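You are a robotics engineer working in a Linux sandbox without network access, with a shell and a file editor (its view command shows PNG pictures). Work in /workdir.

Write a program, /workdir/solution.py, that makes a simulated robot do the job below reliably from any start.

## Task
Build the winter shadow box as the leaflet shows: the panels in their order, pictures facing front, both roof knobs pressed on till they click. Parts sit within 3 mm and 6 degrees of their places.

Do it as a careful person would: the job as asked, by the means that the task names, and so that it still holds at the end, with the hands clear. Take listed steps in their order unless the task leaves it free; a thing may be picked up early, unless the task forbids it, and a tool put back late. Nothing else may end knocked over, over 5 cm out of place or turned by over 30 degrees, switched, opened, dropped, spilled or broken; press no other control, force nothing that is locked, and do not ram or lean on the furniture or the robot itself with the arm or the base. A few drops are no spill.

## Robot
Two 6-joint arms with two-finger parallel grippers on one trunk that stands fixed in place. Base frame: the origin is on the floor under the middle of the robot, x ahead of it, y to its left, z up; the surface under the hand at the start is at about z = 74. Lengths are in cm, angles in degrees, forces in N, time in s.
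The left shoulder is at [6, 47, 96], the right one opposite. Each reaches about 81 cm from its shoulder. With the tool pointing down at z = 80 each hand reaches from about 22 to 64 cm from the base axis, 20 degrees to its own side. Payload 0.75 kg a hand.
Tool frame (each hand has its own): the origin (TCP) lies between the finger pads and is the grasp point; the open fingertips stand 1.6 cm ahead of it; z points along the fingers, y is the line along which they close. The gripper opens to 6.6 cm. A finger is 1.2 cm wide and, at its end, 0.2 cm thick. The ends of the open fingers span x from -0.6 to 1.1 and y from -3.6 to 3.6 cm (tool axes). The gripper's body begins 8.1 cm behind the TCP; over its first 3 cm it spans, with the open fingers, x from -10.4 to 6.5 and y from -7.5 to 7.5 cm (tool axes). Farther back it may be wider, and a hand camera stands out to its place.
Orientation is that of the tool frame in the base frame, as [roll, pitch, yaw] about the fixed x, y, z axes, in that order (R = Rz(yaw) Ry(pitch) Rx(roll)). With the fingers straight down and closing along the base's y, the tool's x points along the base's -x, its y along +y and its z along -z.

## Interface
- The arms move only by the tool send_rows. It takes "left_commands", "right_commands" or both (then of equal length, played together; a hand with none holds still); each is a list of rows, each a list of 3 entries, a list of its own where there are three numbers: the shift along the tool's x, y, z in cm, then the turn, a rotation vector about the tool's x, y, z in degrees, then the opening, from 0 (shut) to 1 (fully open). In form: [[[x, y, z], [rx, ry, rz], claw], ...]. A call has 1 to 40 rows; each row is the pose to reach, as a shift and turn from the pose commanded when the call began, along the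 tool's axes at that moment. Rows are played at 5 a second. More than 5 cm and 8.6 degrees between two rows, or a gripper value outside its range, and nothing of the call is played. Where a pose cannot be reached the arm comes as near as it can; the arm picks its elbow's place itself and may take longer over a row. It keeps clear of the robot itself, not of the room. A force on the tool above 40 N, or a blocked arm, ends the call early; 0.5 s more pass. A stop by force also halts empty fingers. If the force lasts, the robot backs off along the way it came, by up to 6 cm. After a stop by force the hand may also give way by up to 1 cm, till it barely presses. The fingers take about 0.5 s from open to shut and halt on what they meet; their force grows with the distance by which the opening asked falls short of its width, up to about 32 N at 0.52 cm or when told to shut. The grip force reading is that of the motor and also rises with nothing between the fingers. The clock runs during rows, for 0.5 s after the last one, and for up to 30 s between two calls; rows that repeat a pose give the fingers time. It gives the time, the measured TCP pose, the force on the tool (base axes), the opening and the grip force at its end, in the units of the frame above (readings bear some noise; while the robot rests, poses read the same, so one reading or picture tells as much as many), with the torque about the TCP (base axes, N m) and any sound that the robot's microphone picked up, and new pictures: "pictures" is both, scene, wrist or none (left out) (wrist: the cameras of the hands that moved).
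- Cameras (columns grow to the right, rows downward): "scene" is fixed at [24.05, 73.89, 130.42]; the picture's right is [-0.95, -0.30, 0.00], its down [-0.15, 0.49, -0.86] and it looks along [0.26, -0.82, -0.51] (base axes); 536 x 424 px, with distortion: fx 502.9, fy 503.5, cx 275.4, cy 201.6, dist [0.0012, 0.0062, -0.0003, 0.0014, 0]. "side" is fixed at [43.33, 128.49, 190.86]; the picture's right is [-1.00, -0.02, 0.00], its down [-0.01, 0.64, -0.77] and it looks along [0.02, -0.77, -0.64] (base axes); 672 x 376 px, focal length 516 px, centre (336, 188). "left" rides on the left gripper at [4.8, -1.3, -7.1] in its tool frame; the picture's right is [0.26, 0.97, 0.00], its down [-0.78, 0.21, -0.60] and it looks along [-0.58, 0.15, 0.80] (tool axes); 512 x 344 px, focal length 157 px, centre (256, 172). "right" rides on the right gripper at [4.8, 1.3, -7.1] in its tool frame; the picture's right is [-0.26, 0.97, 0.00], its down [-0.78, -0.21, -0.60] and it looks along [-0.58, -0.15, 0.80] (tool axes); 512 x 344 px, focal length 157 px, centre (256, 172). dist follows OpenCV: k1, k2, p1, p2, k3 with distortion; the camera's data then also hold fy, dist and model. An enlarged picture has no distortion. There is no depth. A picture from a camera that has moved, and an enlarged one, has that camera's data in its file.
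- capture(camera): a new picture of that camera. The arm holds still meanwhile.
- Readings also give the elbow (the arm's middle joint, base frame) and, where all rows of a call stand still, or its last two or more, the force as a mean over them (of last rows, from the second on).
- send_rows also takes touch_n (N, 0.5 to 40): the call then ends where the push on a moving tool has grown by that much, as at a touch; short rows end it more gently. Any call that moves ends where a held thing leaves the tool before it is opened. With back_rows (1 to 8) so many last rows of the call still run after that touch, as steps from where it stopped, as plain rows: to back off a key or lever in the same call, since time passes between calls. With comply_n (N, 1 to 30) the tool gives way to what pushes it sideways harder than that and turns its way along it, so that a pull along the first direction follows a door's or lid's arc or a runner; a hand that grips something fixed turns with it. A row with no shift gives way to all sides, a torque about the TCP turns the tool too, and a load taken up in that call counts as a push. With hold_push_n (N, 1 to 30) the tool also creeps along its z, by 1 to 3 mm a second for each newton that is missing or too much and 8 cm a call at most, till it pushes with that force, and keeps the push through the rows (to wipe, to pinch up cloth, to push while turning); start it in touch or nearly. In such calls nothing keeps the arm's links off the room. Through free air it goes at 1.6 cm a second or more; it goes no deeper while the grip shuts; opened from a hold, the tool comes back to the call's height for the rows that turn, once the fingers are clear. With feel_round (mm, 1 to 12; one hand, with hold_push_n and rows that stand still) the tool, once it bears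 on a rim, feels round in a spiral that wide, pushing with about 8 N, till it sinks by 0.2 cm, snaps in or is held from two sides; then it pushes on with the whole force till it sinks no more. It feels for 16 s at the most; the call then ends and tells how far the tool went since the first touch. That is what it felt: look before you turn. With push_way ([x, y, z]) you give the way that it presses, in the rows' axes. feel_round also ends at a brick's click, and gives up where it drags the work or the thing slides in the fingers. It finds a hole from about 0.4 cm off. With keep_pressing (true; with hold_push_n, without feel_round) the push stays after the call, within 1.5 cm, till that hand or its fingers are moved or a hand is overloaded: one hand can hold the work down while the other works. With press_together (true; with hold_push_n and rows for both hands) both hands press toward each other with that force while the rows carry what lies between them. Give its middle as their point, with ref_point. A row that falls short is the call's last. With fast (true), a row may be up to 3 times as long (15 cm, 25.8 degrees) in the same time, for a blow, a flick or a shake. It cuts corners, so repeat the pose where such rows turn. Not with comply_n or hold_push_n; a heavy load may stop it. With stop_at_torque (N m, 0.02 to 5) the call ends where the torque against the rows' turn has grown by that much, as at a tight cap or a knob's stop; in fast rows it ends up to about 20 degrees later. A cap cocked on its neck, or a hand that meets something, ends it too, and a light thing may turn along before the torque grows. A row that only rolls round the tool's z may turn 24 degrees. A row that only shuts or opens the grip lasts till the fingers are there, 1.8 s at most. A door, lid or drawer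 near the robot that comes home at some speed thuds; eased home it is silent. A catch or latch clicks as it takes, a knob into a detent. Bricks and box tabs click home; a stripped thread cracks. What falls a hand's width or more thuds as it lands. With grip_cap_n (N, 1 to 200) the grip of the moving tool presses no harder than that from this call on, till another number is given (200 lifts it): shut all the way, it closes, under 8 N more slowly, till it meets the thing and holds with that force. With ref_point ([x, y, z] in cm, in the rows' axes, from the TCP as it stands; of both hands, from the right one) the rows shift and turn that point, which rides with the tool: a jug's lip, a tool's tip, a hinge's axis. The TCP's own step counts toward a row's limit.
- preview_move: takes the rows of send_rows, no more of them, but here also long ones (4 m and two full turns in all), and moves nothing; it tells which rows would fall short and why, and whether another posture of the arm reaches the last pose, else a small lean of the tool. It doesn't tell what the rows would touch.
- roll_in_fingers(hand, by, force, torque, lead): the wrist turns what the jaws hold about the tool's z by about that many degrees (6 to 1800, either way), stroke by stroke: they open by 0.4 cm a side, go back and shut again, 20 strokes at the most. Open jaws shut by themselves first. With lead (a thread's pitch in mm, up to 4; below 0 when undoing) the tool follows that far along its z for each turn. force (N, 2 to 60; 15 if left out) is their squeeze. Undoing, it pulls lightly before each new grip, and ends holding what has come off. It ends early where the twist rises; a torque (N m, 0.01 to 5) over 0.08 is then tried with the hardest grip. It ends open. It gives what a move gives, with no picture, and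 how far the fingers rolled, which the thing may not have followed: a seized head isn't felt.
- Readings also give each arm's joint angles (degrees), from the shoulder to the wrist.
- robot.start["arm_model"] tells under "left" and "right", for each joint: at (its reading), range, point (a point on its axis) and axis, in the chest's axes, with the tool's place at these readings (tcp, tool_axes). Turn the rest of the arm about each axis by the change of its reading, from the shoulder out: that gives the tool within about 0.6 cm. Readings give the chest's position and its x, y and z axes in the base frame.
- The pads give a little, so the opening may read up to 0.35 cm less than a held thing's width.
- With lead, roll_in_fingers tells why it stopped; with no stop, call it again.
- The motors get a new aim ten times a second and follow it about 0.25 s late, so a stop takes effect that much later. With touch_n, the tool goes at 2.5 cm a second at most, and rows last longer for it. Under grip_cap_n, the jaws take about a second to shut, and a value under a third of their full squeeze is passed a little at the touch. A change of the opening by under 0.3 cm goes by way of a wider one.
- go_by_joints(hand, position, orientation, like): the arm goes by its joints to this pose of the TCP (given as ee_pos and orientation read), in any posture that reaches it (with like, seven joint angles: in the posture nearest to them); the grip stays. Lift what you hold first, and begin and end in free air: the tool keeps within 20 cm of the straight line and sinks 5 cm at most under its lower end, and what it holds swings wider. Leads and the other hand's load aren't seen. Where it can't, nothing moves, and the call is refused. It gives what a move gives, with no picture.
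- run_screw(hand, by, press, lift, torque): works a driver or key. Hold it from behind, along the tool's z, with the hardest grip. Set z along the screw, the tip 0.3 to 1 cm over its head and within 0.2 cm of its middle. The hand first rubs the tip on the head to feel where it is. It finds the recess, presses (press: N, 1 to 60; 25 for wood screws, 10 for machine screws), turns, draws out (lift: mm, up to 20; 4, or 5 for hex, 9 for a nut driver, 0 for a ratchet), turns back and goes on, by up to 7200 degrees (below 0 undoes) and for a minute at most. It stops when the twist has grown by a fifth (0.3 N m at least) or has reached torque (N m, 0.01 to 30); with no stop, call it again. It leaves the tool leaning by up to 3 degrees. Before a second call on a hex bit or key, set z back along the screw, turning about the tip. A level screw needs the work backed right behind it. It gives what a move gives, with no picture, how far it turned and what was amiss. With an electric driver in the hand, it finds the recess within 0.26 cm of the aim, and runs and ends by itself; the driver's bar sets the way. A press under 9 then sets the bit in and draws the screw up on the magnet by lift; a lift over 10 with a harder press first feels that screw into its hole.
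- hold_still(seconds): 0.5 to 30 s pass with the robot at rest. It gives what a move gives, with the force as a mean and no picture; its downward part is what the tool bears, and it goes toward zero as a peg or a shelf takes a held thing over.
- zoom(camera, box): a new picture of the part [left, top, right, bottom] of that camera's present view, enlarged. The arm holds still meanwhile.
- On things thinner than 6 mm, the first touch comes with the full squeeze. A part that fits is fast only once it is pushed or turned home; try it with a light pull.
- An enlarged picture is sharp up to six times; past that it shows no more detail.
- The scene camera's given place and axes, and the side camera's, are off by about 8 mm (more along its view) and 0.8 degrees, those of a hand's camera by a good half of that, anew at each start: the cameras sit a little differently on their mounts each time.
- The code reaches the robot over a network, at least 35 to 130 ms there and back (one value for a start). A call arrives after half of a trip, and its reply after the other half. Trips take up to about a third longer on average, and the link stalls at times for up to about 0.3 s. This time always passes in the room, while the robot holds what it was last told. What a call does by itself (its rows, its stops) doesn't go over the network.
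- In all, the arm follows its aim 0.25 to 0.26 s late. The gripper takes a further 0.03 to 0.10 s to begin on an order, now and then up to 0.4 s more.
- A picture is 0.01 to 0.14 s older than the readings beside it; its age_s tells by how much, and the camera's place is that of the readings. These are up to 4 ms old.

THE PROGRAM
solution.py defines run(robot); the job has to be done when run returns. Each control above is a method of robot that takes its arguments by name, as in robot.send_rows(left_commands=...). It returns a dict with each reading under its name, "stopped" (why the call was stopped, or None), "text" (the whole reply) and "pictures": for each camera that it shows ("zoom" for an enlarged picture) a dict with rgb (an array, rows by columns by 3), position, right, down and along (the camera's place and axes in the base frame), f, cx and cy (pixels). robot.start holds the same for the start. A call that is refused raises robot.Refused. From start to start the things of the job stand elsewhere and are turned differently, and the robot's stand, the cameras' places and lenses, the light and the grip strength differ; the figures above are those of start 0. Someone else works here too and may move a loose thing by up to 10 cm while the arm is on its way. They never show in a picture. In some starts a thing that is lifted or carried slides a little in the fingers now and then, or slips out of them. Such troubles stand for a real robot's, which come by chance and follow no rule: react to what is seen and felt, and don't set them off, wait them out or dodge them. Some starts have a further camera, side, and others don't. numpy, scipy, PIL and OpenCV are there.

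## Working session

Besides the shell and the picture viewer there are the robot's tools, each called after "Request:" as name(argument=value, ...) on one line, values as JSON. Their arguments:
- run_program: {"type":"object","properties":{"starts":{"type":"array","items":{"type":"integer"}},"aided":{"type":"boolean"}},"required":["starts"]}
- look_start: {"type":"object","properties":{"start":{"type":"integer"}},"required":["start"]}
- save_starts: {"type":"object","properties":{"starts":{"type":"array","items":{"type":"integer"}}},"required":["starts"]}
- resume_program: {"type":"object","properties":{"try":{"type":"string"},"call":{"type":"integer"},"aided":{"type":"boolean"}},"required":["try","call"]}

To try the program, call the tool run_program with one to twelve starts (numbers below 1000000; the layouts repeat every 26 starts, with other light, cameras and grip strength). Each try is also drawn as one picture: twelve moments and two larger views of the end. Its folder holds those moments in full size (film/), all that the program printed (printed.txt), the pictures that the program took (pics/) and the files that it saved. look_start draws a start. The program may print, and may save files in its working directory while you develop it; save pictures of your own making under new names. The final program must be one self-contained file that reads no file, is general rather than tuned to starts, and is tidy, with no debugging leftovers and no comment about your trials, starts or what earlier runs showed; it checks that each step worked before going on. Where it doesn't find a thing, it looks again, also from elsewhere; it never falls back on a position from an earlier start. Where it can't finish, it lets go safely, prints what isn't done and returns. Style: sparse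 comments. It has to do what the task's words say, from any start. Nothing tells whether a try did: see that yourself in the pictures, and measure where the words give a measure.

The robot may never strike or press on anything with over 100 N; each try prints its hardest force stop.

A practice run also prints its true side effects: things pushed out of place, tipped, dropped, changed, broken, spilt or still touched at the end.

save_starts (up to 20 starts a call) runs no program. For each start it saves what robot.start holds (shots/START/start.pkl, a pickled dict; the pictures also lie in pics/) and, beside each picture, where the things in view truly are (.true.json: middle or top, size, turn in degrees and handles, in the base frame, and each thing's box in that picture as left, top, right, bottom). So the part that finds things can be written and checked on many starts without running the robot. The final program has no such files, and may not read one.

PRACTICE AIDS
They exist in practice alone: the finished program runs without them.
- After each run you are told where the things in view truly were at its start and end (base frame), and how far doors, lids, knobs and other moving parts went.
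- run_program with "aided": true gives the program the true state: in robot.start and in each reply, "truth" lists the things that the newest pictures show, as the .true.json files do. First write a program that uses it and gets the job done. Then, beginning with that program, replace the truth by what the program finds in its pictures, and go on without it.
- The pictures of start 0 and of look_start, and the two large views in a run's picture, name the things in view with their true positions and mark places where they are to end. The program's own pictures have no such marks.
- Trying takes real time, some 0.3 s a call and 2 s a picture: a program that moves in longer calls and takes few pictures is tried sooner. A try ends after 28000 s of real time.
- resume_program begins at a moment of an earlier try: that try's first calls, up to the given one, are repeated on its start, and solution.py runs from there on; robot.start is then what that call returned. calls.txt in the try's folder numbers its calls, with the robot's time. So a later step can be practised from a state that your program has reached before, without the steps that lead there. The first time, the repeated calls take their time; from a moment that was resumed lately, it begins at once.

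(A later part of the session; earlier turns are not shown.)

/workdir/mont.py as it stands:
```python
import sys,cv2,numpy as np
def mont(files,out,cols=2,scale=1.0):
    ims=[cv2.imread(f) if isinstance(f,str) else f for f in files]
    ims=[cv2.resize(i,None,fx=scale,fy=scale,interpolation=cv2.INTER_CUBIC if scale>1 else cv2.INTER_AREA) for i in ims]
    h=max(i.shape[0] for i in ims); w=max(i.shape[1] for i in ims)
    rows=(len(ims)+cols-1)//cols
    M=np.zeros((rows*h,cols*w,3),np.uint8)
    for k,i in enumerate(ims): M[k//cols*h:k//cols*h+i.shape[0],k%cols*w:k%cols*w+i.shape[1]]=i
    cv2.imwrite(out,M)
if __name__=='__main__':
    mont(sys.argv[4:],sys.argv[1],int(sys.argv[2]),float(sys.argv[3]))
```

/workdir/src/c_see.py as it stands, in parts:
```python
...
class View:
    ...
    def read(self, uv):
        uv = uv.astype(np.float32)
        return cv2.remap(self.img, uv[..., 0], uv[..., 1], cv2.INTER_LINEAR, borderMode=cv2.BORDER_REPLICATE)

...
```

```bash
cd /workdir && cat src/e_bench.py; ls runs | tail -30
```

```text
# ---------------------------------------------------------------- the bench

DOWN = np.diag([-1.0, 1, -1])
TIPS = np.array([0.42, 0, 1.6])
STAND = np.array([(17, y, z) for y in np.arange(-60, 60, 1.5) for z in (78, 81, 84)])  # the front of the robot's own stand


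def facing(z, x):
    """Tool axes that point along z, with the camera side towards x."""
    z = unit(z)
    y = unit(np.cross(z, x))
    return np.c_[np.cross(y, z), y, z]


def tips_at(p, R):
    return pose(np.asarray(p, float) - R @ TIPS, R)


def corners_of(thing):
    return apply(thing.world(), thing.shape.corners.reshape(-1, 3))


class Bench:
    """The robot, what it knows of the things before it, and its ways to look and to get about."""

    def __init__(self, robot):
        self.robot, self.belief = robot, Belief()
        self.table = self.belief.add("table")
        self.belief.put(self.table, pose((0, 0, 74)), spread((0, 0, 0.3), 0))
        self.left, self.right = self.arms = [Arm(robot, name, self.belief) for name in SIDE]
        self.left.both = self.right.both = self.arms
        add = self.belief.add
        self.board, self.frame, self.roof = add("board", board_shape()), add("frame", frame_shape()), add("roof", roof_shape())
        self.panels = [add(name + " panel", panel_shape(name)) for name in PANELS]
        self.lights = [add("tea light", light_shape()) for _ in RINGS]
        self.knobs = [add("knob", knob_shape()) for _ in PEGS]
        self.things = [self.board, self.frame, self.roof] + self.panels + self.lights + self.knobs
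        self.sought, self.missed, self.board_missed = list(self.things), [], False
        self.frame.need = 0.55  # its grooves also fit fairly well when shifted by a few

    def other(self, arm):
        return self.left if arm is self.right else self.right

    def on_mat(self, pts):
        """How far points lie inside the mat's edge."""
        if not self.board.known:
            return np.ones(len(pts))
        return ((38.5, 15) - np.abs(apply(inv(self.board.world()), pts)[:, :2])).min(1)

    def ground(self, pts):
        return self.table.T[2, 3] + MAT_TOP * (self.on_mat(pts) > -0.3)

    def lay(self, thing, x, y, yaw, cm, deg):
        """Believe a thing to lie on the table, the mat or the mat's edge, within cm and deg."""
        T, size = pose((x, y, 0), rot(Z, yaw)), np.ptp(thing.shape.skin[:, 0])
        inside, middle = self.on_mat(apply(T, thing.shape.skin)).max(), self.on_mat(T[None, :3, 3])[0]
        askew = inside > -cm and middle < cm + 0.3
        T[2, 3] = MAT_TOP * (0.6 if askew else middle > 0)
        tilt = min(5, 25 / size) if askew else 0.05
        self.belief.put(thing, T, spread((cm, cm, 0.25 if askew else 0.02), (tilt, tilt, deg)), self.table)
        thing.buried, thing.fallen = 0.0, False

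    # ------------------------------------------------------------ room to move

    def obstacles(self, arm=None, without=()):
        """Points on all that an arm must keep clear of."""
        skip = set(without) | {arm}
        pts = [apply(n.world(), n.shape.skin) for n in self.things if n.known and not skip & set(n.chain())]
        if arm and self.other(arm) not in skip:
            other = self.other(arm)
            joints = links(other.shoulder, other.q)[1]
            ball = 4.5 * np.vstack([np.eye(3), -np.eye(3)])
            pts += [apply(other.T, other.shape.skin[::3]), (np.linspace(joints[2], joints[3], 12)[:, None] + ball).reshape(-1, 3)]
        return np.concatenate(pts + [STAND])

    def room(self, shape, T, pts, floor=True):
        """The gap between a shape at a pose and the nearest of the points or the ground, up to 3 cm."""
        corners = apply(T, shape.corners.reshape(-1, 3))
        least = min(3.0, (corners[:, 2] - self.ground(corners)).min() + 0.2) if floor else 3.0
        near = apply(inv(T), pts[((pts > corners.min(0) - 3) & (pts < corners.max(0) + 3)).all(1)])
        return (shape.solids[..., :3] @ near.T + shape.solids[..., 3:]).max(1).min(initial=least)

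    def route(self, arm, goal):
        """Readings by which an arm gets to a goal, clear of everything."""
        pts, hand = self.obstacles(arm), gripper_shape(round(max(arm.gap, 6.6 * arm.grip), 1), arm.side)

        def room(q):
            T = arm.pose_at(q)
            load = self.room(arm.held.shape, T @ arm.held.T, pts) if arm.held else 3
            return min(self.room(hand, T, pts), load)

        ends = [(q, room(q)) for q in (arm.q, goal)]

        def clear(a, b):
            n = int(np.abs(b - a) @ (55, 55, 45, 25, 25, 14) / 1.5) + 2
            for s in self.belief.rng.permutation(np.linspace(0, 1, n)):
                q = a + s * (b - a)
                if room(q) < min([2.2] + [min(0.65 * r, r - 0.1) + 3 * np.abs(q - end).sum() for end, r in ends]):
                    return False
            return True

        if clear(arm.q, goal):
            return [goal]
        for attempt in range(150):
            vias = []
            for end in (arm.q, goal):
                lift = self.belief.rng.uniform(0, 0.3 + 0.004 * attempt)
                via = end + lift * np.array([0, -1, 0.4, 0, 0.4, 0]) + self.belief.rng.normal(size=6) * 0.003 * attempt
                vias.append(np.clip(via, *LIMITS))
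            way = [arm.q] + vias + [goal]
            if all(clear(a, b) for a, b in zip(way, way[1:])):
                return way[1:]
        raise Trouble("no free way for the %s arm" % arm.name)

    def travel(self, arm, T):
        goal = arm.joints(T)
        if goal is None:
            raise Trouble("the %s arm cannot reach" % arm.name)
        for pace in (3, 1.5):
            stopped = arm.swing(self.route(arm, goal), pace)
            arm.feel()
            if not stopped:
                return
        raise Trouble("the %s arm was stopped: %s" % (arm.name, stopped))

    def aside(self, arm):
        """Take an arm out of the other's way."""
        T = tips_at((27, 33 * arm.side, 101), facing((0.2, 0, -1), -X))
        if apart(arm.T, T)[0] > 6:
            self.travel(arm, T)

    # ------------------------------------------------------------ looking

    def view(self, arm, pts=None, margin=1.0):
        """A picture from a hand, enlarged to show the points, or else all that lies clear of the fingers."""
        lens, size = arm.lens, np.array(arm.lens["rgb"].shape[1::-1], float)
        lo, hi = size * (0.2266, 0), size * (0.7734, 0.5465)
        if pts is not None:
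            P = apply(inv(arm.camera.world()), np.reshape(pts, (-1, 3)))
            depth = np.maximum(P[:, 2:], 2)
            uv, pad = lens["f"] * P[:, :2] / depth + (lens["cx"], lens["cy"]), lens["f"] * margin / depth
            lo, hi = np.clip((uv - pad).min(0), 0, size), np.clip((uv + pad).max(0), 0, size)
        half = size / 2 * np.clip(((hi - lo) / size).max(), 1 / 6, 0.9)
        mid = np.clip((lo + hi) / 2, half, size - half)
        box = np.round(np.r_[mid - half, mid + half], 1).tolist()
        return self.taken(arm, self.robot.zoom(camera=arm.name, box=box)["pictures"]["zoom"])

    def taken(self, arm, pic):
        """The joints creep at rest, so each picture's own place counts as a reading."""
        arm.follow(camera_pose(pic) @ inv(arm.mount), arm.q)
        return View(pic, arm.camera)

    def study(self, view, things=None):
        """Fit the known things to a picture; tells those that were seen."""
        seen, self.missed = self.belief.match(view, [n for n in things or self.things if not set(n.chain()) & set(self.sought)])
        note("  look", view.camera.name, {n.name: round(float(s), 2) for n, s in seen.items()}, "MISSED %s" % [n.name for n in self.missed] if self.missed else "")
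        if self.board in self.missed and self.board_missed:
            self.sought.append(self.board)
        if self.board in (*seen, *self.missed):
            self.board_missed = self.board in self.missed
        return seen

    def slide(self, arm, much=1.0):
        """Allow that a held thing has slid in the fingers."""
        self.belief.shake([arm.held], much * spread((0.35, 0.03, 0.35), (0.4, 3, 0.4)), arm.T @ pose(TIPS))

    def jolt(self, cm):
        """Allow that the board has been dragged, with all that lies on it."""
        things = [n for n in self.things if n.parent is self.table and self.on_mat(corners_of(n)).max() > 0]
        self.belief.shake(things, spread((cm, cm, 0), (0, 0, 1.5 * cm)), self.board.world())

    def look(self, arm, pts=None, margin=1.0, things=None):
        return self.study(self.view(arm, pts, margin), things)

    def viewpoint(self, at, eye, up=Z):
        """The tool pose that has its camera at eye and sees a point clear of the fingers."""
        return pose(eye, facing(np.subtract(at, eye), up) @ rot(Y, 5)) @ pose((-4.8, 0, 7.1))

    def calibrate(self, arm):
        """Learn from the fingertips where the camera truly sits on the hand."""
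        good = 0
        for attempt, gap in enumerate((6.6, 3.5, 5, 3.5, 6.6, 4)):
            if attempt % 2 == 0:
                self.travel(arm, tips_at((30 + attempt, 36 * arm.side, 92), facing((0.1 * attempt, 0.1 * arm.side, -1), arm.side * Y)))
            for _ in range(2):
                arm.fingers(gap, pictures="wrist")
            tips = arm.shape.edges[:, :6].reshape(-1, 3)
            seen, _ = self.belief.match(self.view(arm, apply(arm.T, tips), 0.8), [arm])
            good += arm in seen
            note("  fingers", arm.name, seen.values(), arm.camera.T[:3, 3])
            if good == 2:
                return
        raise Trouble("the %s camera does not show its fingers" % arm.name)
025_start318
025_start319
025_start320
025_start321
025_start322
025_start323
026_start119
026_start145
026_start146
026_start212
026_start300
026_start301
026_start303
026_start312
026_start314
026_start315
026_start316
026_start319
027_start302
027_start304
027_start305
027_start306
027_start308
027_start309
027_start310
027_start311
027_start313
027_start317
027_start318
027_start320
```

```bash
cd /workdir && grep -n "choose\|watch\|sink\|sunk\|TROUBLE\|DROP\|align" runs/027_start317/notes.txt | cut -c1-260 | head -70
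```

```text
128:[28 80s] choose frame ('right', np.float64(0.9), array([6.8 , 0.02, 9.44]), array([-0.  , -0.26, -0.97]), 0, array([  46.,  -32.,   50.,  -13.,   60., -123.]))
152:[56 148s] choose tea light ('left', np.float64(2.0), array([-0.79, -0.29,  2.31]), array([ 0.26,  0.09, -0.96]), 0, array([-48., -46.,  92.,  22.,  37.,  96.]))
158:[67 180s] watch 35 50 29
161:[70 184s] sink [-0.23 -0.2   3.2 ] ('|', array([35.1,  4.4, 80.8]), 166, 'T', [36.0, 4.3, 80.7], 106.0, 1) ('|', array([28.8,  0.1, 80.7]), -90, 'T', [29.7, 0.0, 80.7], -89.0, 0)
162:[72 189s] align 0 [-0.23 -0.2   2.37] -> [-0.15 -0.05 -0.21]
165:[74 189s] sink [-0.24  0.05  0.62] ('|', array([35.3,  4.4, 78.2]), 165, 'T', [36.2, 4.3, 78.1], 106.0, 1) ('|', array([28.8,  0.1, 80.7]), -90, 'T', [29.7, 0.0, 80.7], -89.0, 0)
166:[81 204s] align 2 [-0.24  0.05 -0.21] -> [0.02 0.06 0.07]
172:[87 212s] sunk [ 0.08 -0.03  0.17] [-9.2  9.3  6.3]
175:[89 212s] sink [-0.01  0.06  0.15] ('|', array([35.3,  4.2, 77.7]), 165, 'T', [36.2, 4.1, 77.7], 106.0, 1) ('|', array([28.8,  0.1, 80.7]), -90, 'T', [29.7, 0.0, 80.7], -89.0, 0)
183:[94 218s] choose tea light ('right', np.float64(15.7), array([-0.73, -0.87,  2.38]), array([ 0.55,  0.65, -0.53]), 0, array([ 27., -12.,  43.,  79.,  18., -89.]))
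189:[107 256s] watch 35 35 34
192:[110 260s] sink [-0.75  0.42  4.12] ('|', array([35.8, -3.2, 81.7]), 76, 'T', [36.3, -3.5, 81.6], 91.0, 3) ('|', array([28.9,  0. , 80.7]), -90, 'T', [29.7, 0.0, 80.7], -89.0, 0)
193:[112 266s] align 0 [-0.75  0.42  3.29] -> [-0.26  0.24  0.21]
196:[114 266s] sink [-0.25  0.41  0.99] ('|', array([35.8, -3.7, 78.6]), 76, 'T', [36.3, -4.0, 78.4], 91.0, 1) ('|', array([28.9,  0. , 80.7]), -90, 'T', [29.7, 0.0, 80.7], -89.0, 0)
197:[122 284s] align 3 [-0.25  0.41  0.16] -> [-0.04  0.   -0.03]
202:[127 291s] sunk [-0.08  0.08  0.75] [-2.2 -0.2  6.3]
205:[129 291s] sink [-0.07  0.14  0.71] ('|', array([35.6, -3.9, 78.3]), 74, 'T', [36.1, -4.2, 78.1], 90.0, 0) ('|', array([28.9, -0. , 80.7]), -90, 'T', [29.7, 0.0, 80.7], -89.0, 0)
206:[135 306s] align 2 [-0.07  0.14 -0.12] -> [-0.05  0.07  0.01]
211:[140 313s] sunk [-0.03  0.1   0.78] [3.2 3.1 5.5]
214:[142 313s] sink [0.02 0.22 0.71] ('|', array([35.7, -4. , 78.3]), 74, 'T', [36.1, -4.3, 78.1], 90.0, 0) ('|', array([29. , -0. , 80.7]), -90, 'T', [29.7, 0.0, 80.7], -89.0, 0)
215:[152 336s] align 4 [ 0.02  0.22 -0.12] -> [-0.03  0.11 -0.01]
220:[157 343s] sunk [0.03 0.09 0.76] [1.9 3.3 5.4]
223:[159 343s] sink [0.04 0.19 0.7 ] ('|', array([35.7, -4. , 78.3]), 74, 'T', [36.1, -4.3, 78.1], 90.0, 0) ('|', array([28.9, -0. , 80.7]), -90, 'T', [29.7, 0.0, 80.7], -89.0, 0)
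224:[165 358s] align 2 [ 0.04  0.19 -0.13] -> [-0.03 -0.05  0.01]
229:[170 364s] sunk [-0.05  0.07  0.81] [-2.2  1.4  6.9]
232:[172 364s] sink [0.04 0.21 0.7 ] ('|', array([35.7, -4. , 78.3]), 74, 'T', [36.1, -4.3, 78.1], 91.0, 0) ('|', array([28.9, -0. , 80.7]), -90, 'T', [29.7, 0.0, 80.7], -89.0, 0)
233:[174 370s] align 0 [ 0.04  0.21 -0.13] -> [0.03 0.02 0.01]
238:[179 377s] sunk [-0.03  0.14  0.8 ] [-8.9 -4.5  9.8]
241:[181 377s] sink [0.03 0.26 0.69] ('|', array([35.7, -4. , 78.3]), 74, 'T', [36.2, -4.3, 78.1], 91.0, 0) ('|', array([28.9, -0. , 80.7]), -90, 'T', [29.7, 0.0, 80.7], -89.0, 0)
242:[187 391s] align 2 [ 0.03  0.26 -0.14] -> [-0.03  0.06  0.02]
247:[192 398s] sunk [-0.02  0.11  0.81] [7.6 4.8 5.7]
250:[194 398s] sink [0.02 0.18 0.72] ('|', array([35.7, -4. , 78.3]), 74, 'T', [36.1, -4.3, 78.2], 91.0, 0) ('|', array([28.9, -0. , 80.7]), -90, 'T', [29.7, 0.0, 80.7], -89.0, 0)
251:[198 408s] align 1 [ 0.02  0.18 -0.11] -> [ 0.03 -0.01  0.06]
256:[203 415s] sunk [-0.05  0.08  0.8 ] [0.5 1.1 7.8]
259:[205 415s] sink [0.09 0.24 0.73] ('|', array([35.8, -4.1, 78.3]), 74, 'T', [36.1, -4.3, 78.2], 91.0, 0) ('|', array([29. , -0. , 80.7]), -90, 'T', [29.7, 0.0, 80.7], -89.0, 0)
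260:[211 429s] align 2 [ 0.09  0.24 -0.1 ] -> [-0.07  0.01  0.03]
264:[215 434s] sunk [-0.06  0.09  0.85] [3.1 2.5 7.5]
267:[217 434s] sink [-0.03  0.19  0.74] ('|', array([35.7, -4. , 78.3]), 74, 'T', [36.1, -4.3, 78.2], 91.0, 1) ('|', array([29. , -0. , 80.7]), -90, 'T', [29.7, 0.0, 80.7], -89.0, 0)
268:[221 445s] align 1 [-0.03  0.19 -0.09] -> [-0.02  0.03  0.07]
272:[225 451s] sunk [-0.01  0.12  0.86] [1.6 4.  7.7]
273:[225 451s] TROUBLE the tea light does not go down into its place
276:[227 454s] TROUBLE the tea light cannot be reached
277:[227 454s] TROUBLE the tea light cannot be reached
278:[227 454s] TROUBLE the tea light cannot be reached
279:[227 454s] TROUBLE the tea light cannot be reached
285:[232 470s] choose sky panel ('left', np.float64(0.1), array([-2.76,  0.  , 10.12]), array([ 0.57, -0.  , -0.82]), 0, array([ -34.,  -30.,   51.,  -36.,   51., -103.]))
292:[241 492s] watch 40 30 25
296:[246 501s] align 0 [-0.72  0.53  3.64 -0.73  1.13  3.63 -0.72  0.74  3.63] -> [ 0.12 -0.05  0.14  0.12 -0.13  0.15  0.12 -0.07  0.15]
300:[250 506s] align 0 [-0.13 -0.09  0.12 -0.13 -0.11  0.07 -0.1  -0.07  0.1 ] -> [0.12 0.08 0.04 0.11 0.12 0.09 0.07 0.06 0.06]
315:[262 521s] choose mountain panel ('right', np.float64(0.6), array([ 2.76, -0.  , 10.12]), array([-0.57,  0.  , -0.82]), 0, array([  1., -36.,  62.,  37.,  65.,  80.]))
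322:[272 548s] watch 40 30 25
326:[277 557s] align 0 [-0.05  0.56  3.7  -0.06  0.5   3.6  -0.12  0.29  3.65] -> [ 0.08  0.19 -0.06  0.08  0.28 -0.09  0.06  0.23 -0.07]
330:[281 563s] align 0 [ 0.04  0.2  -0.09  0.04  0.33 -0.11  0.02  0.22 -0.1 ] -> [ 0.02  0.08 -0.    0.02  0.04  0.02  0.03  0.06  0.01]
341:[290 573s] choose tower panel ('left', np.float64(10.2), array([-6.74, -0.45,  8.67]), array([ 0.72,  0.38, -0.57]), 28, array([-24., -18.,  39., -61.,  34., -99.]))
354:[310 609s] DROP tower panel 5 20 [64.34  0.63 88.53]
355:[310 609s] TROUBLE the tower panel has slipped from the fingers
366:[320 628s] choose tower panel None
367:[320 628s] TROUBLE the tower panel cannot be reached
368:[320 628s] choose tower panel None
369:[320 628s] TROUBLE the tower panel cannot be reached
370:[320 628s] choose tower panel None
371:[320 628s] TROUBLE the tower panel cannot be reached
372:[320 628s] choose tower panel None
373:[320 628s] TROUBLE the tower panel cannot be reached
```

```bash
cd /workdir && grep -n "choose\|TROUBLE\|DROP\|drop\|MISSED\|placed" runs/027_start311/notes.txt | cut -c1-220 | head -60; cat runs/027_start311/printed.txt | tail -20
```

```text
128:[28 78s] choose frame ('right', np.float64(4.3), array([-6.8 , -2.18,  9.6 ]), array([ 0.,  0., -1.]), 0, array([  37.,  -34.,   51.,   -1.,   73., -140.]))
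151:[56 146s] choose tea light ('left', np.float64(2.6), array([-0.73, -0.42,  2.31]), array([ 0.24,  0.14, -0.96]), 0, array([-38., -48.,  97.,  27.,  36.,  92.]))
158:[67 174s] DROP tea light 15 34 [41.62 18.84 86.88]
159:[67 174s] TROUBLE the tea light has slipped from the fingers
169:[75 186s] choose tea light ('left', np.float64(2.3), array([-0.79, -0.29,  2.31]), array([ 0.26,  0.09, -0.96]), 0, array([-44., -47.,  95.,  25.,  38.,  95.]))
198:[113 262s] placed tea light [ 0.04  0.05  0.13  0.02 -0.99  0.01] ('|', array([36.3,  4.4, 77.7]), 165, 'T', [36.5, 4.3, 77.6], 101.0, 0) ('|', array([29.8,  0.4, 80.7]), -90, 'T', [30.1, 0.4, 80.7], -90.0, 0)
203:[113 262s] choose tea light ('left', np.float64(2.3), array([-0.29,  0.79,  2.31]), array([ 0.09, -0.26, -0.96]), 0, array([ -24.,  -27.,   55.,  -13.,   52., -127.]))
210:[126 290s] DROP tea light 10 25 [51.59 11.73 92.28]
211:[126 290s] TROUBLE the tea light has slipped from the fingers
221:[135 306s] choose tea light ('left', np.float64(2.4), array([-0.15, -0.83,  2.31]), array([ 0.05,  0.27, -0.96]), 0, array([ -28.,  -29.,   59.,  -14.,   50., -121.]))
227:[145 342s]   look left camera {'arch panel': 0.9, 'tea light': 0.84} MISSED ['sky panel', 'board']
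230:[148 353s]   look right camera {'tea light': 0.74} MISSED ['frame']
231:[149 353s]   look left camera {'tea light': 0.76} MISSED ['frame']
232:[150 353s]   look right camera {'tea light': 0.69} MISSED ['frame']
233:[151 353s]   look left camera {'tea light': 0.77} MISSED ['frame']
234:[152 353s]   look right camera {'tea light': 0.74} MISSED ['frame']
236:[153 353s] TROUBLE the tea light is not to be seen at the frame
237:[156 367s]   look right camera {'board': 0.8, 'fir panel': 0.93} MISSED ['sky panel']
254:[160 384s]   look left camera {'tea light': 0.75} MISSED ['frame']
258:[164 388s]   look left camera {'tea light': 0.81} MISSED ['frame']
272:[187 428s] placed tea light [-0.03  0.04  0.09 -0.5  -0.34  0.  ] ('|', array([36.4, -3.6, 77.7]), -180, 'T', [36.6, -3.6, 77.6], 161.0, 0) ('|', array([29.8,  0.5, 80.7]), -90, 'T', [30.0, 0.5, 80.7], -90.0, 0)
277:[187 428s] choose sky panel ('left', np.float64(0.1), array([-2.76,  0.  , 10.12]), array([ 0.57, -0.  , -0.82]), 0, array([-28., -38.,  65., -38.,  49., -96.]))
278:[190 438s]   look left camera {'board': 0.76, 'frame': 0.73, 'tower panel': 0.92, 'fir panel': 0.85, 'arch panel': 0.87, 'tea light': 0.85} MISSED ['sky panel']
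279:[191 438s]   look left camera {'board': 0.77, 'frame': 0.78, 'tower panel': 0.93, 'fir panel': 0.91, 'arch panel': 0.91, 'tea light': 0.87} MISSED ['sky panel']
280:[191 438s] TROUBLE the sky panel is not where it was
295:[194 449s]   look right camera {'board': 0.89, 'roof': 0.75, 'mountain panel': 0.89, 'tower panel': 0.92, 'cottage panel': 0.93, 'snowman panel': 0.88, 'arch panel': 0.73, 'knob': 0.93} MISSED ['sky panel']
296:[194 449s] choose sky panel ('left', np.float64(0.1), array([-2.76,  0.  , 10.12]), array([ 0.57, -0.  , -0.82]), 0, array([-28., -38.,  65., -38.,  49., -96.]))
297:[197 463s]   look left camera {'board': 0.81, 'frame': 0.71, 'tower panel': 0.97, 'fir panel': 0.88, 'arch panel': 0.92, 'tea light': 0.83} MISSED ['sky panel']
298:[198 463s]   look left camera {'board': 0.8, 'frame': 0.77, 'tower panel': 0.97, 'fir panel': 0.9, 'arch panel': 0.94, 'tea light': 0.89} MISSED ['sky panel']
299:[198 463s] TROUBLE the sky panel is not where it was
314:[201 474s]   look right camera {'board': 0.88, 'roof': 0.75, 'mountain panel': 0.9, 'tower panel': 0.91, 'cottage panel': 0.94, 'snowman panel': 0.87, 'arch panel': 0.75, 'knob': 0.95} MISSED ['sky panel']
315:[201 474s] choose sky panel ('left', np.float64(0.1), array([-2.76,  0.  , 10.12]), array([ 0.57, -0.  , -0.82]), 0, array([-28., -38.,  66., -38.,  49., -96.]))
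316:[204 488s]   look left camera {'board': 0.78, 'frame': 0.73, 'tower panel': 0.97, 'fir panel': 0.9, 'arch panel': 0.92, 'tea light': 0.85} MISSED ['sky panel']
317:[205 488s]   look left camera {'board': 0.79, 'frame': 0.78, 'tower panel': 0.95, 'fir panel': 0.89, 'arch panel': 0.94, 'tea light': 0.85} MISSED ['sky panel']
318:[205 488s] TROUBLE the sky panel is not where it was
333:[208 500s]   look right camera {'board': 0.87, 'roof': 0.75, 'mountain panel': 0.91, 'tower panel': 0.93, 'cottage panel': 0.94, 'snowman panel': 0.89, 'arch panel': 0.8, 'knob': 0.93} MISSED ['sky panel']
334:[208 500s] choose sky panel ('left', np.float64(0.1), array([-2.76,  0.  , 10.12]), array([ 0.57, -0.  , -0.82]), 0, array([-28., -38.,  65., -38.,  49., -96.]))
335:[211 513s]   look left camera {'board': 0.8, 'frame': 0.72, 'tower panel': 0.89, 'fir panel': 0.9, 'arch panel': 0.94, 'tea light': 0.84} MISSED ['sky panel']
336:[212 513s]   look left camera {'board': 0.79, 'frame': 0.78, 'tower panel': 0.93, 'fir panel': 0.91, 'arch panel': 0.95, 'tea light': 0.88} MISSED ['sky panel']
337:[212 513s] TROUBLE the sky panel is not where it was
352:[215 525s]   look right camera {'board': 0.87, 'roof': 0.75, 'mountain panel': 0.9, 'tower panel': 0.9, 'cottage panel': 0.94, 'snowman panel': 0.89, 'arch panel': 0.78, 'knob': 0.93} MISSED ['sky panel']
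353:[215 525s] choose sky panel ('left', np.float64(0.1), array([-2.76,  0.  , 10.12]), array([ 0.57, -0.  , -0.82]), 0, array([-28., -38.,  65., -38.,  49., -96.]))
354:[218 538s]   look left camera {'board': 0.81, 'frame': 0.71, 'tower panel': 0.92, 'fir panel': 0.89, 'arch panel': 0.94, 'tea light': 0.85} MISSED ['sky panel']
355:[219 538s]   look left camera {'board': 0.8, 'frame': 0.78, 'tower panel': 0.93, 'fir panel': 0.91, 'arch panel': 0.94, 'tea light': 0.88} MISSED ['sky panel']
356:[219 538s] TROUBLE the sky panel is not where it was
374:[222 550s]   look right camera {'board': 0.87, 'roof': 0.75, 'mountain panel': 0.91, 'tower panel': 0.9, 'cottage panel': 0.95, 'snowman panel': 0.88, 'arch panel': 0.78, 'knob': 0.93} MISSED ['sky panel']
375:[222 550s] choose mountain panel ('right', np.float64(0.1), array([ 2.76, -0.  , 10.12]), array([-0.57,  0.  , -0.82]), 0, array([  8., -31.,  52.,  37.,  68.,  85.]))
376:[224 560s]   look right camera {'board': 0.57, 'mountain panel': 0.79, 'cottage panel': 0.93, 'snowman panel': 0.98} MISSED ['frame']
377:[226 564s]   look right camera {'board': 0.61, 'mountain panel': 0.83, 'cottage panel': 0.95, 'snowman panel': 0.97} MISSED ['frame']
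402:[253 610s] placed mountain panel [ 0.02 -0.01 -0.01 -0.02 -0.03 -0.02] ('|', array([30.8,  0.4, 80.8]), -90, 'T', [31.0, 0.4, 80.8], -90.0, 0) ('|', array([29.8,  0.5, 80.7]), -90, 'T', [30.0, 0.5, 80.7], -90.0, 0)
405:[253 610s] choose tower panel ('left', np.float64(7.7), array([-6.79, -0.33,  8.67]), array([ 0.77,  0.28, -0.57]), 20, array([-17., -20.,  43., -61.,  47., -90.]))
406:[256 619s]   look left camera {'board': 0.87, 'tower panel': 0.89, 'cottage panel': 0.72, 'snowman panel': 0.87, 'arch panel': 0.92} MISSED ['sky panel']
407:[258 622s]   look left camera {'board': 0.87, 'tower panel': 0.88, 'cottage panel': 0.79, 'snowman panel': 0.74, 'arch panel': 0.92} MISSED ['sky panel']
414:[268 636s]   look left camera {'board': 0.85, 'roof': 0.81, 'tower panel': 0.88, 'cottage panel': 0.71, 'snowman panel': 0.77, 'arch panel': 0.88} MISSED ['sky panel']
437:[293 678s] placed tower panel [ 0.01 -0.01  0.01  0.03  0.14  0.03] ('|', array([29.1,  0.4, 80.8]), -90, 'T', [29.2, 0.4, 80.8], -90.0, 0) ('|', array([29.9,  0.4, 80.7]), -90, 'T', [30.0, 0.5, 80.7], -90.0, 0)
440:[293 678s] choose cottage panel ('right', np.float64(0.5), array([ 2.76, -0.  , 10.12]), array([-0.57,  0.  , -0.82]), 0, array([ 10., -44.,  77.,  41.,  58.,  77.]))
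467:[325 734s] placed cottage panel [ 0.03 -0.02  0.02  0.01  0.02  0.  ] ('|', array([27.2,  0.4, 80.8]), -90, 'T', [27.4, 0.4, 80.8], -90.0, 0) ('|', array([29.8,  0.5, 80.7]), -90, 'T', [30.0, 0.5, 80.7], -90.0, 0)
470:[325 734s] choose fir panel ('left', np.float64(0.6), array([-2.76,  0.  , 10.12]), array([ 0.57, -0.  , -0.82]), 0, array([-32., -46.,  81., -42.,  44., -93.]))
471:[328 743s]   look left camera {'board': 0.82, 'frame': 0.81, 'fir panel': 0.8, 'arch panel': 0.87, 'tea light': 0.83} MISSED ['sky panel', 'mountain panel']
472:[330 747s]   look left camera {'board': 0.84, 'frame': 0.83, 'fir panel': 0.84, 'arch panel': 0.85, 'tea light': 0.84} MISSED ['sky panel', 'mountain panel']
FAILED sky panel the sky panel is not where it was
cpu 281 wall 2357
```

```bash
cd /workdir && sed -n 203,230p runs/027_start311/notes.txt | cut -c1-250; ls runs/027_start311 | head -40; sed -n 125,150p runs/027_start311/calls.txt | cut -c1-200
```

```text
[113 262s] choose tea light ('left', np.float64(2.3), array([-0.29,  0.79,  2.31]), array([ 0.09, -0.26, -0.96]), 0, array([ -24.,  -27.,   55.,  -13.,   52., -127.]))
[116 273s]   look left camera {'sky panel': 0.46, 'tea light': 0.85} 
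[118 276s]   look left camera {'sky panel': 0.48, 'tea light': 0.88} 
[122 282s] reach tea light [0.1  0.04 0.1 ]
[123 283s] gap 3.52 [-4.51  1.67  0.63] 32.9
[124 286s] rise 2.5 [0.04 0.17 2.41] [-0.2 -0.2 -8.3] 3.52
[125 289s] SOUND heard thud
[126 290s] DROP tea light 10 25 [51.59 11.73 92.28]
[126 290s] TROUBLE the tea light has slipped from the fingers
[131 299s]   look left camera {'board': 0.86, 'roof': 0.52, 'sky panel': 0.56, 'mountain panel': 0.76, 'tower panel': 0.91, 'cottage panel': 0.82, 'fir panel': 0.75, 'snowman panel': 0.92, 'arch panel': 0.81} 
[134 306s]   look left camera {'board': 0.86, 'sky panel': 0.72, 'mountain panel': 0.85, 'tower panel': 0.9, 'cottage panel': 0.81, 'fir panel': 0.83, 'snowman panel': 0.84, 'arch panel': 0.86} 
[135 306s]     tumble tea light [54.28 16.76 76.73] [-0.01  0.01  1.  ] [0.88 0.84 0.79] 0.0 68
[135 306s]     tumble tea light [54.28 16.76 76.74] [-0.01  0.01  1.  ] [0.88 0.83 0.79] 0.1 68
[135 306s]     tumble tea light [54.29 16.75 76.73] [-0.01  0.    1.  ] [0.9  0.82 0.79] 0.1 69
[135 306s]     tumble tea light [54.79 15.93 75.13] [ 0.46 -0.75 -0.48] [0.82 0.53 0.42] -0.9 26
[135 306s]     tumble tea light [54.29 16.74 74.78] [-0.01 -0.   -1.  ] [0.74 0.65 0.63] -1.4 48
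[135 306s]     tumble tea light [54.29 16.75 76.71] [-0.01  0.01  1.  ] [0.9  0.82 0.79] 0.1 69
[135 306s] spotted tea light [-0.01  0.01  1.  ] ('|', array([54.3, 16.7, 76.7]), -158, 'T', [54.6, 16.6, 76.4], 179.0, 0)
[135 306s] choose tea light ('left', np.float64(2.4), array([-0.15, -0.83,  2.31]), array([ 0.05,  0.27, -0.96]), 0, array([ -28.,  -29.,   59.,  -14.,   50., -121.]))
[137 321s]   look left camera {'board': 0.9, 'sky panel': 0.71, 'arch panel': 0.84, 'tea light': 0.95} 
[139 324s]   look left camera {'board': 0.9, 'sky panel': 0.89, 'arch panel': 0.85, 'tea light': 0.94} 
[142 330s] reach tea light [-0.08 -0.03  0.05]
[143 336s] gap 3.72 [ 9.04 -5.41 -6.43] 32.9
[144 342s] rise 11.2 [ 0.19  0.26 11.28] [ 0.4  0.1 -8.3] 3.65
[145 342s]   look left camera {'arch panel': 0.9, 'tea light': 0.84} MISSED ['sky panel', 'board']
[145 342s] snug 3.65 [-0.12 -0.16 -0.06  0.94  0.4   0.15]
[146 349s] watch 25 35 34
[148 353s]   look right camera {'tea light': 0.74} MISSED ['frame']
calls.txt
ck0.pkl
ck113.pkl
ck187.pkl
ck220.pkl
ck253.pkl
ck28.pkl
ck293.pkl
ck325.pkl
ck356.pkl
ck436.pkl
ck472.pkl
ck527.pkl
ck56.pkl
ck584.pkl
film
film.png
log.pkl
notes.txt
o0004.jpg
o0007.jpg
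o0011.jpg
o0014.jpg
o0016.jpg
o0018.jpg
o0021.jpg
o0023.jpg
o0026.jpg
o0028.jpg
o0031.jpg
o0033.jpg
o0056.jpg
o0059.jpg
o0061.jpg
o0072.jpg
o0074.jpg
o0075.jpg
o0077.jpg
o0079.jpg
o0085.jpg
125 289.0 s send_rows
126 290.4 s send_rows
127 291.4 s send_rows
128 292.8 s send_rows
129 294.8 s send_rows
130 299.0 s send_rows
131 299.1 s zoom
132 303.2 s send_rows
133 306.0 s send_rows
134 306.1 s zoom
135 311.5 s zoom
136 321.1 s send_rows
137 321.2 s zoom
138 323.8 s send_rows
139 323.8 s zoom
140 325.9 s send_rows
141 327.7 s send_rows
142 329.9 s send_rows
143 335.9 s send_rows
144 342.5 s send_rows
145 342.6 s zoom
146 349.1 s send_rows
147 353.4 s send_rows
148 353.5 s zoom
149 354.3 s zoom
150 355.2 s zoom
```

```bash
cd /workdir && ls runs/027_start311/o01[34]* && python3 mont.py /tmp/m.png 3 0.8 runs/027_start311/o0137.jpg runs/027_start311/o0139.jpg runs/027_start311/o0145.jpg
```

```text
runs/027_start311/o0131.jpg
runs/027_start311/o0134.jpg
runs/027_start311/o0135.jpg
runs/027_start311/o0137.jpg
runs/027_start311/o0139.jpg
runs/027_start311/o0145.jpg
runs/027_start311/o0148.jpg
runs/027_start311/o0149.jpg
```

View /tmp/m.png

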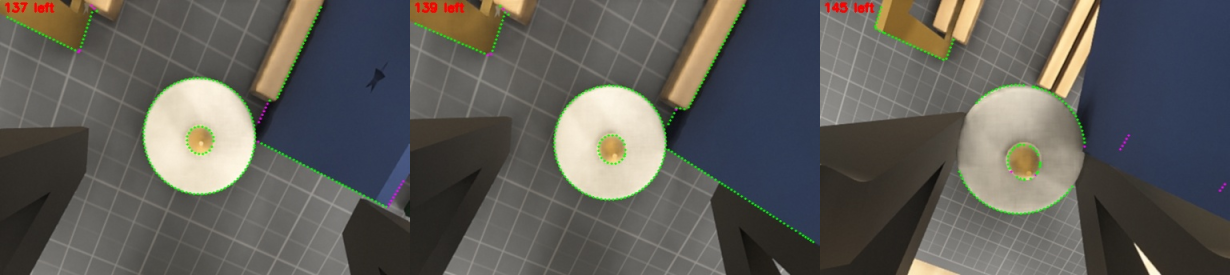

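```bash
cd /workdir && cat > v/sinks.py <<'EOF'
import glob,re,sys,math,collections
rows=[]
for d in sorted(sum((glob.glob('runs/%s_start*'%r) for r in sys.argv[1:]),[])):
    try: L=open(d+'/notes.txt').read().split('\n')
    except Exception: continue
    cur=None
    for l in L:
        m=re.search(r"choose (tea light|knob|roof) \('(\w+)', np.float64\(([\d.]+)\), array\(\[(.*?)\]\), array\(\[(.*?)\]\)",l)
        if m:
            z=[float(v) for v in m.group(5).split(',')]
            cur=dict(d=d[5:],name=m.group(1),arm=m.group(2),cost=float(m.group(3)),tilt=round(math.degrees(math.acos(max(-1,min(1,-z[2]))))),n=0,w='')
        elif cur and '] watch' in l: cur['w']=l.split('watch')[1]
        elif cur and '] sunk' in l: cur['n']+=1
        elif cur and ('] placed' in l or 'TROUBLE' in l):
            cur['ok']='placed' in l
            if cur['n']: rows.append(cur)
            cur=None
for name in ('tea light','roof','knob'):
    R=[r for r in rows if r['name']==name]
    print(name,len(R),collections.Counter(r['n'] for r in R))
    print(' by tilt',{t:sorted(collections.Counter(r['n'] for r in R if r['tilt']==t).items()) for t in sorted({r['tilt'] for r in R})})
    for r in R:
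        if r['n']>2 or not r['ok'] or (r['tilt']>44 and name=='tea light'): print('  ',r)
EOF
python3 v/sinks.py 019 022 023 024 025 026 027
```

```text
tea light 139 Counter({1: 125, 2: 9, 3: 3, 8: 1, 9: 1})
 by tilt {0: [(1, 6), (3, 1)], 8: [(1, 53), (2, 6), (3, 2)], 16: [(1, 56), (2, 3)], 24: [(1, 3), (8, 1)], 35: [(1, 5)], 45: [(1, 1)], 58: [(1, 1), (9, 1)]}
   {'d': '019_start127', 'name': 'tea light', 'arm': 'left', 'cost': 2.4, 'tilt': 8, 'n': 3, 'w': ' 35 50 29', 'ok': True}
   {'d': '023_start146', 'name': 'tea light', 'arm': 'left', 'cost': 2.2, 'tilt': 0, 'n': 3, 'w': ' 35 50 29', 'ok': True}
   {'d': '023_start212', 'name': 'tea light', 'arm': 'left', 'cost': 2.1, 'tilt': 8, 'n': 3, 'w': ' 25 35 34', 'ok': True}
   {'d': '023_start212', 'name': 'tea light', 'arm': 'left', 'cost': 3.2, 'tilt': 24, 'n': 8, 'w': ' 35 35 34', 'ok': False}
   {'d': '025_start317', 'name': 'tea light', 'arm': 'right', 'cost': 15.9, 'tilt': 58, 'n': 1, 'w': ' 35 35 34', 'ok': True}
   {'d': '026_start212', 'name': 'tea light', 'arm': 'right', 'cost': 9.2, 'tilt': 45, 'n': 1, 'w': ' 35 35 34', 'ok': True}
   {'d': '027_start317', 'name': 'tea light', 'arm': 'right', 'cost': 15.7, 'tilt': 58, 'n': 9, 'w': ' 35 35 34', 'ok': False}
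roof 55 Counter({1: 54, 7: 1})
 by tilt {0: [(1, 12)], 11: [(1, 28)], 14: [(1, 4)], 24: [(1, 7), (7, 1)], 30: [(1, 1)], 35: [(1, 2)]}
   {'d': '022_start207', 'name': 'roof', 'arm': 'right', 'cost': 4.0, 'tilt': 24, 'n': 7, 'w': ' 35 40 25', 'ok': False}
knob 106 Counter({1: 105, 8: 1})
 by tilt {0: [(1, 53), (8, 1)], 8: [(1, 1)], 16: [(1, 48)], 35: [(1, 1)], 45: [(1, 2)]}
   {'d': '023_start214', 'name': 'knob', 'arm': 'right', 'cost': 0.4, 'tilt': 0, 'n': 8, 'w': ' 35 25 29', 'ok': False}
   {'d': '027_start305', 'name': 'knob', 'arm': 'right', 'cost': 2.3, 'tilt': 16, 'n': 1, 'w': ' 35 25 25', 'ok': False}
```

```bash
cd /workdir && cat fake.py; cat v/lt.py; cat src/rec.py; cat dryall.sh; cat v/sub.py; ls runs/027_start317/*.pkl
```

```text
# kinematic dry run without pictures: checks the planning code
import pickle,sys,os,numpy as np,time
D='/tmp/dry'+sys.argv[1]; os.makedirs(D,exist_ok=True)
from tab import truth
st=int(sys.argv[1]); start=pickle.load(open(f'shots/{st}/start.pkl','rb')); start['truth']=truth(st)
src=open('solution.py').read(); os.chdir(D); G={}; exec(src,G); globals().update({k:v for k,v in G.items() if not k.startswith('__')})
class Fake:
    class Refused(Exception): pass
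    def __init__(s):
        s.start=start; s.r={k:v for k,v in start.items() if k!='truth'}; s.r['pictures']={}; s.C={h:tool_reading(start,h) for h in SIDE}; s.q={h:None for h in SIDE}
    def send_rows(s,**k):
        for h,sd in SIDE.items():
            rows=k.get(h+'_commands')
            if not rows: continue
            assert len(rows)<=40; prev=np.eye(4)
            for a in rows:
                T=step(np.r_[a[0],np.radians(a[1])]); d=apart(prev,T); assert d[0]<5 and d[1]<8.6,d; prev=T
            sh=np.array([6,47*sd,96.]); q=s.q[h] if s.q[h] is not None else joints_for(sh,s.C[h],np.array([-.7*sd,-1,1,0,1,0]))
            for a in rows:
                c=joints_for(sh,s.C[h]@step(np.r_[a[0],np.radians(a[1])]),q)
                if c is not None: q=np.clip(q,c-lag(q,np.ones(6)),c-lag(q,-np.ones(6)))
            s.C[h]=s.C[h]@prev; s.q[h]=q; T=links(sh,q)[0]; q=np.degrees(q)
            s.r=dict(s.r); s.r[h+'_ee_pos']=T[:3,3].tolist(); s.r[h+'_orientation']=Rotation.from_matrix(T[:3,:3]).as_euler('xyz',degrees=True).tolist()
            s.r[h+'_joint angles']=[-sd*q[0],q[1]+78.7,0,q[2]+11.3,-sd*q[3],q[4],-sd*q[5]]; s.r[h+'_finger_gap']=6.6*a[2] or G.get('W',.13);s.r['heard']='snap' if G.get('W')==1.7 else ''; s.r['time']+=.2*len(rows)+.5
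        return s.r
    def capture(s,**k): return s.r
    zoom=capture
exec(open('/workdir/src/x_truth.py').read(),G)
G['Finder'].survey=lambda s:G['from_truth'](s,start['truth'])
G["Bench"].look=lambda s,a,p=None,m=1,t=None:{n:1 for n in s.things}
_take=G['Hands'].take
def take(s,t,a,g):
    G['W']={'frame':1.78,'tea light':3.6,'knob':1.7,'roof':1.45 if g.gap<6 else 5.55}.get(t.name,.13); return _take(s,t,a,g)
G['Hands'].take=take
G['run'](Fake())
print(''.join(l.replace('array','').replace('np.float64','').replace(' ','').replace('\n','')[:170]+'\n' for l in open('notes.txt') if any(w in l for w in sys.argv[2:])))
# dry planning for a light lying in given ways: python3 v/lt.py
import sys,re
src=open('/workdir/fake.py').read().split("G['run'](Fake())")[0]
sys.argv=['x','2']; sys.path.insert(0,'/workdir'); exec(src)
import time
rng=np.random.default_rng(0); log=[]
G['note']=lambda *a: log.append(a)
for k in range(14):
    job=Job(Fake()); job.survey(); job.place_frame()
    L=job.lights[0] if k<10 else job.knobs[0]; tilt=(133,90)[k%2] if k<10 else (90,170)[k%2]; az=rng.uniform(0,360); p=(rng.uniform(42,58),rng.uniform(-6,6),0)
    T=pose(p,rot(Z,az)@rot(Y,tilt)); T[2,3]=74.6-apply(T,L.shape.skin)[:,2].min(); job.drop_at(L,T,.3,2); log.clear(); t=time.time()
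    sd=job.set_down; leans=[]
    def set_down(a,pl): leans.append(round(np.degrees(np.arccos(pl[2,2])))); sd(a,pl)
    job.set_down=set_down
    try: r=job.over(L,round_grips(*((.75,6.2) if k<10 else (.6,4.2))),turns((*RINGS[0],FLOOR),24),4.9,3.5,((35,35),)) and 'ok'
    except Trouble as e: r=e
    print(L.name,tilt,round(az),np.round(p[:2]),r,leans,'%.0fs'%(time.time()-t),[(l[2][0],l[2][1],round(np.degrees(np.arccos(-l[2][3][2])))) if l[2] else None for l in log if l[0]=='choose'])

import pickle as _pk, time as _tm, traceback as _tb, os as _os
np.set_printoptions(precision=2, suppress=True, linewidth=200)
_out = open('notes.txt', 'w'); _st = {'call': 0, 't': 0, 'n': 0}
def note(*a): print('[%d %.0fs]' % (_st['call'], _st['t']), *a, file=_out, flush=True)
_fit = Belief.fit
def _fit2(self, view, things):
    b = _fit(self, view, things)
    if getattr(self, 'quiet', 0): return b
    im = np.ascontiguousarray(view.rgb[..., ::-1])
    if b:
        for u, w, k in zip(b['S']['uv'], b['fit'], b['S']['kind']):
            if k != LINE: cv2.circle(im, tuple(np.round(u * 8).astype(int).tolist()), 7, (0, 255, 0) if w > .3 else (255, 0, 255), -1, cv2.LINE_AA, 3)
    cv2.putText(im, '%d %s' % (_st['call'], view.camera.name[:5]), (4, 14), 0, .5, (0, 0, 255), 2)
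    cv2.imwrite('o%04d.jpg' % _st['call'], im); return b
Belief.fit = _fit2
class _Rec:
    def __init__(s, r):
        s._r = r; s.start = r.start; s.Refused = r.Refused; s.log = [('start', {}, s._pack(r.start))]
    def _pack(s, d):
        d = dict(d); d['pictures'] = {k: {**v, 'rgb': cv2.imencode('.png', v['rgb'])[1]} for k, v in d.get('pictures', {}).items()}
        return d
    def __getattr__(s, n):
        f = getattr(s._r, n)
        def g(**k):
            _st['call'] += 1
            try: d = f(**k)
            except s._r.Refused as e:
                s.log.append((n, k, 'REFUSED ' + str(e))); note('REFUSED', e); raise
            _st['t'] = d.get('time', _st['t'])
            if d.get('truth'): _st['truth'] = d['truth']
            if d.get('stopped'): note('STOP', d['stopped'][:150])
            for key in d:
                if 'sound' in key or 'hear' in key: note('SOUND', key, d[key])
            s.log.append((n, k, s._pack(d))); return d
        return g
_run = run
def run(robot):
    r = _Rec(robot); t = _tm.process_time(); w = _tm.time()
    try: _run(r)
    except Exception: open('trace.txt','w').write(_tb.format_exc()); print(_tb.format_exc()[-700:])
    finally:
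        _pk.dump(r.log, open('log.pkl', 'wb')); print('cpu %.0f wall %.0f' % (_tm.process_time() - t, _tm.time() - w))
def truly(b, node):
    T = _st.get('truth') or []
    key = {'tea light': 'light', 'frame': 'frame', 'roof': 'roof board'}.get(node.name, node.name)
    c = corners_of(node); mid = apply(node.world(), (0, 0, node.shape.corners[..., 2].max() / 2))
    t = min((t for t in T if key in t['name']), key=lambda t: np.linalg.norm(mid - t['centre']), default=None)
    return ('|', mid.round(1), round(yaw_of(node.world()))) + (('T', t['centre'], t['yaw'], t['tilt']) if t else ())
def _enc(v, N):
    if isinstance(v, Node): return ('node', N.index(v))
    if isinstance(v, dict): return {_enc(k, N): _enc(x, N) for k, x in v.items()}
    return type(v)(_enc(x, N) for x in v) if isinstance(v, (list, set, tuple)) else v
def _dec(v, N):
    if isinstance(v, tuple) and len(v) == 2 and isinstance(v[0], str) and v[0] == 'node': return N[v[1]]
    if isinstance(v, dict): return {_dec(k, N): _dec(x, N) for k, x in v.items()}
    return type(v)(_dec(x, N) for x in v) if isinstance(v, (list, set, tuple)) else v
def checkpoint(b):
    N = b.belief.nodes
    def plain(n): return _enc({k: v for k, v in vars(n).items() if k not in ('robot', 'belief', 'shape', 'lens', 'reply')}, N)
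    _pk.dump(([plain(n) for n in N], b.belief.P, plain(b)), open('ck%d.pkl' % _st['call'], 'wb')); note('CHECKPOINT')
def restore(b, S, call):
    N = b.belief.nodes; _st['call'] = call
    for n, d in zip(N + [b], S[0] + [S[2]]): vars(n).update(_dec(d, N))
    b.belief.P = S[1]
    for a in b.arms: a.read({**b.robot.start, 'pictures': {}})
seq 0 25 | xargs -P2 -I{} sh -c 'python3 fake.py {} TROUBLE > /tmp/dry{}.out 2>&1; echo {} $(grep -v -E "^cpu|is built" /tmp/dry{}.out | tail -6 | cut -c1-90) $(grep -o "choose [a-z ]* (.[a-z]*., np.float64([0-9.]*)" /tmp/dry{}/notes.txt | sed "s/.*(//; s/)//" | sort -n | tail -1)' | tr '\n' ';'
def sub(p,*pairs):
    p='/workdir/src/'+p+'.py'; s=open(p).read()
    for a,b in pairs:
        assert s.count(a)==1,(p,a,s.count(a)); s=s.replace(a,b)
    open(p,'w').write(s)
runs/027_start317/ck0.pkl
runs/027_start317/ck232.pkl
runs/027_start317/ck262.pkl
runs/027_start317/ck28.pkl
runs/027_start317/ck290.pkl
runs/027_start317/ck56.pkl
runs/027_start317/ck94.pkl
runs/027_start317/log.pkl
```

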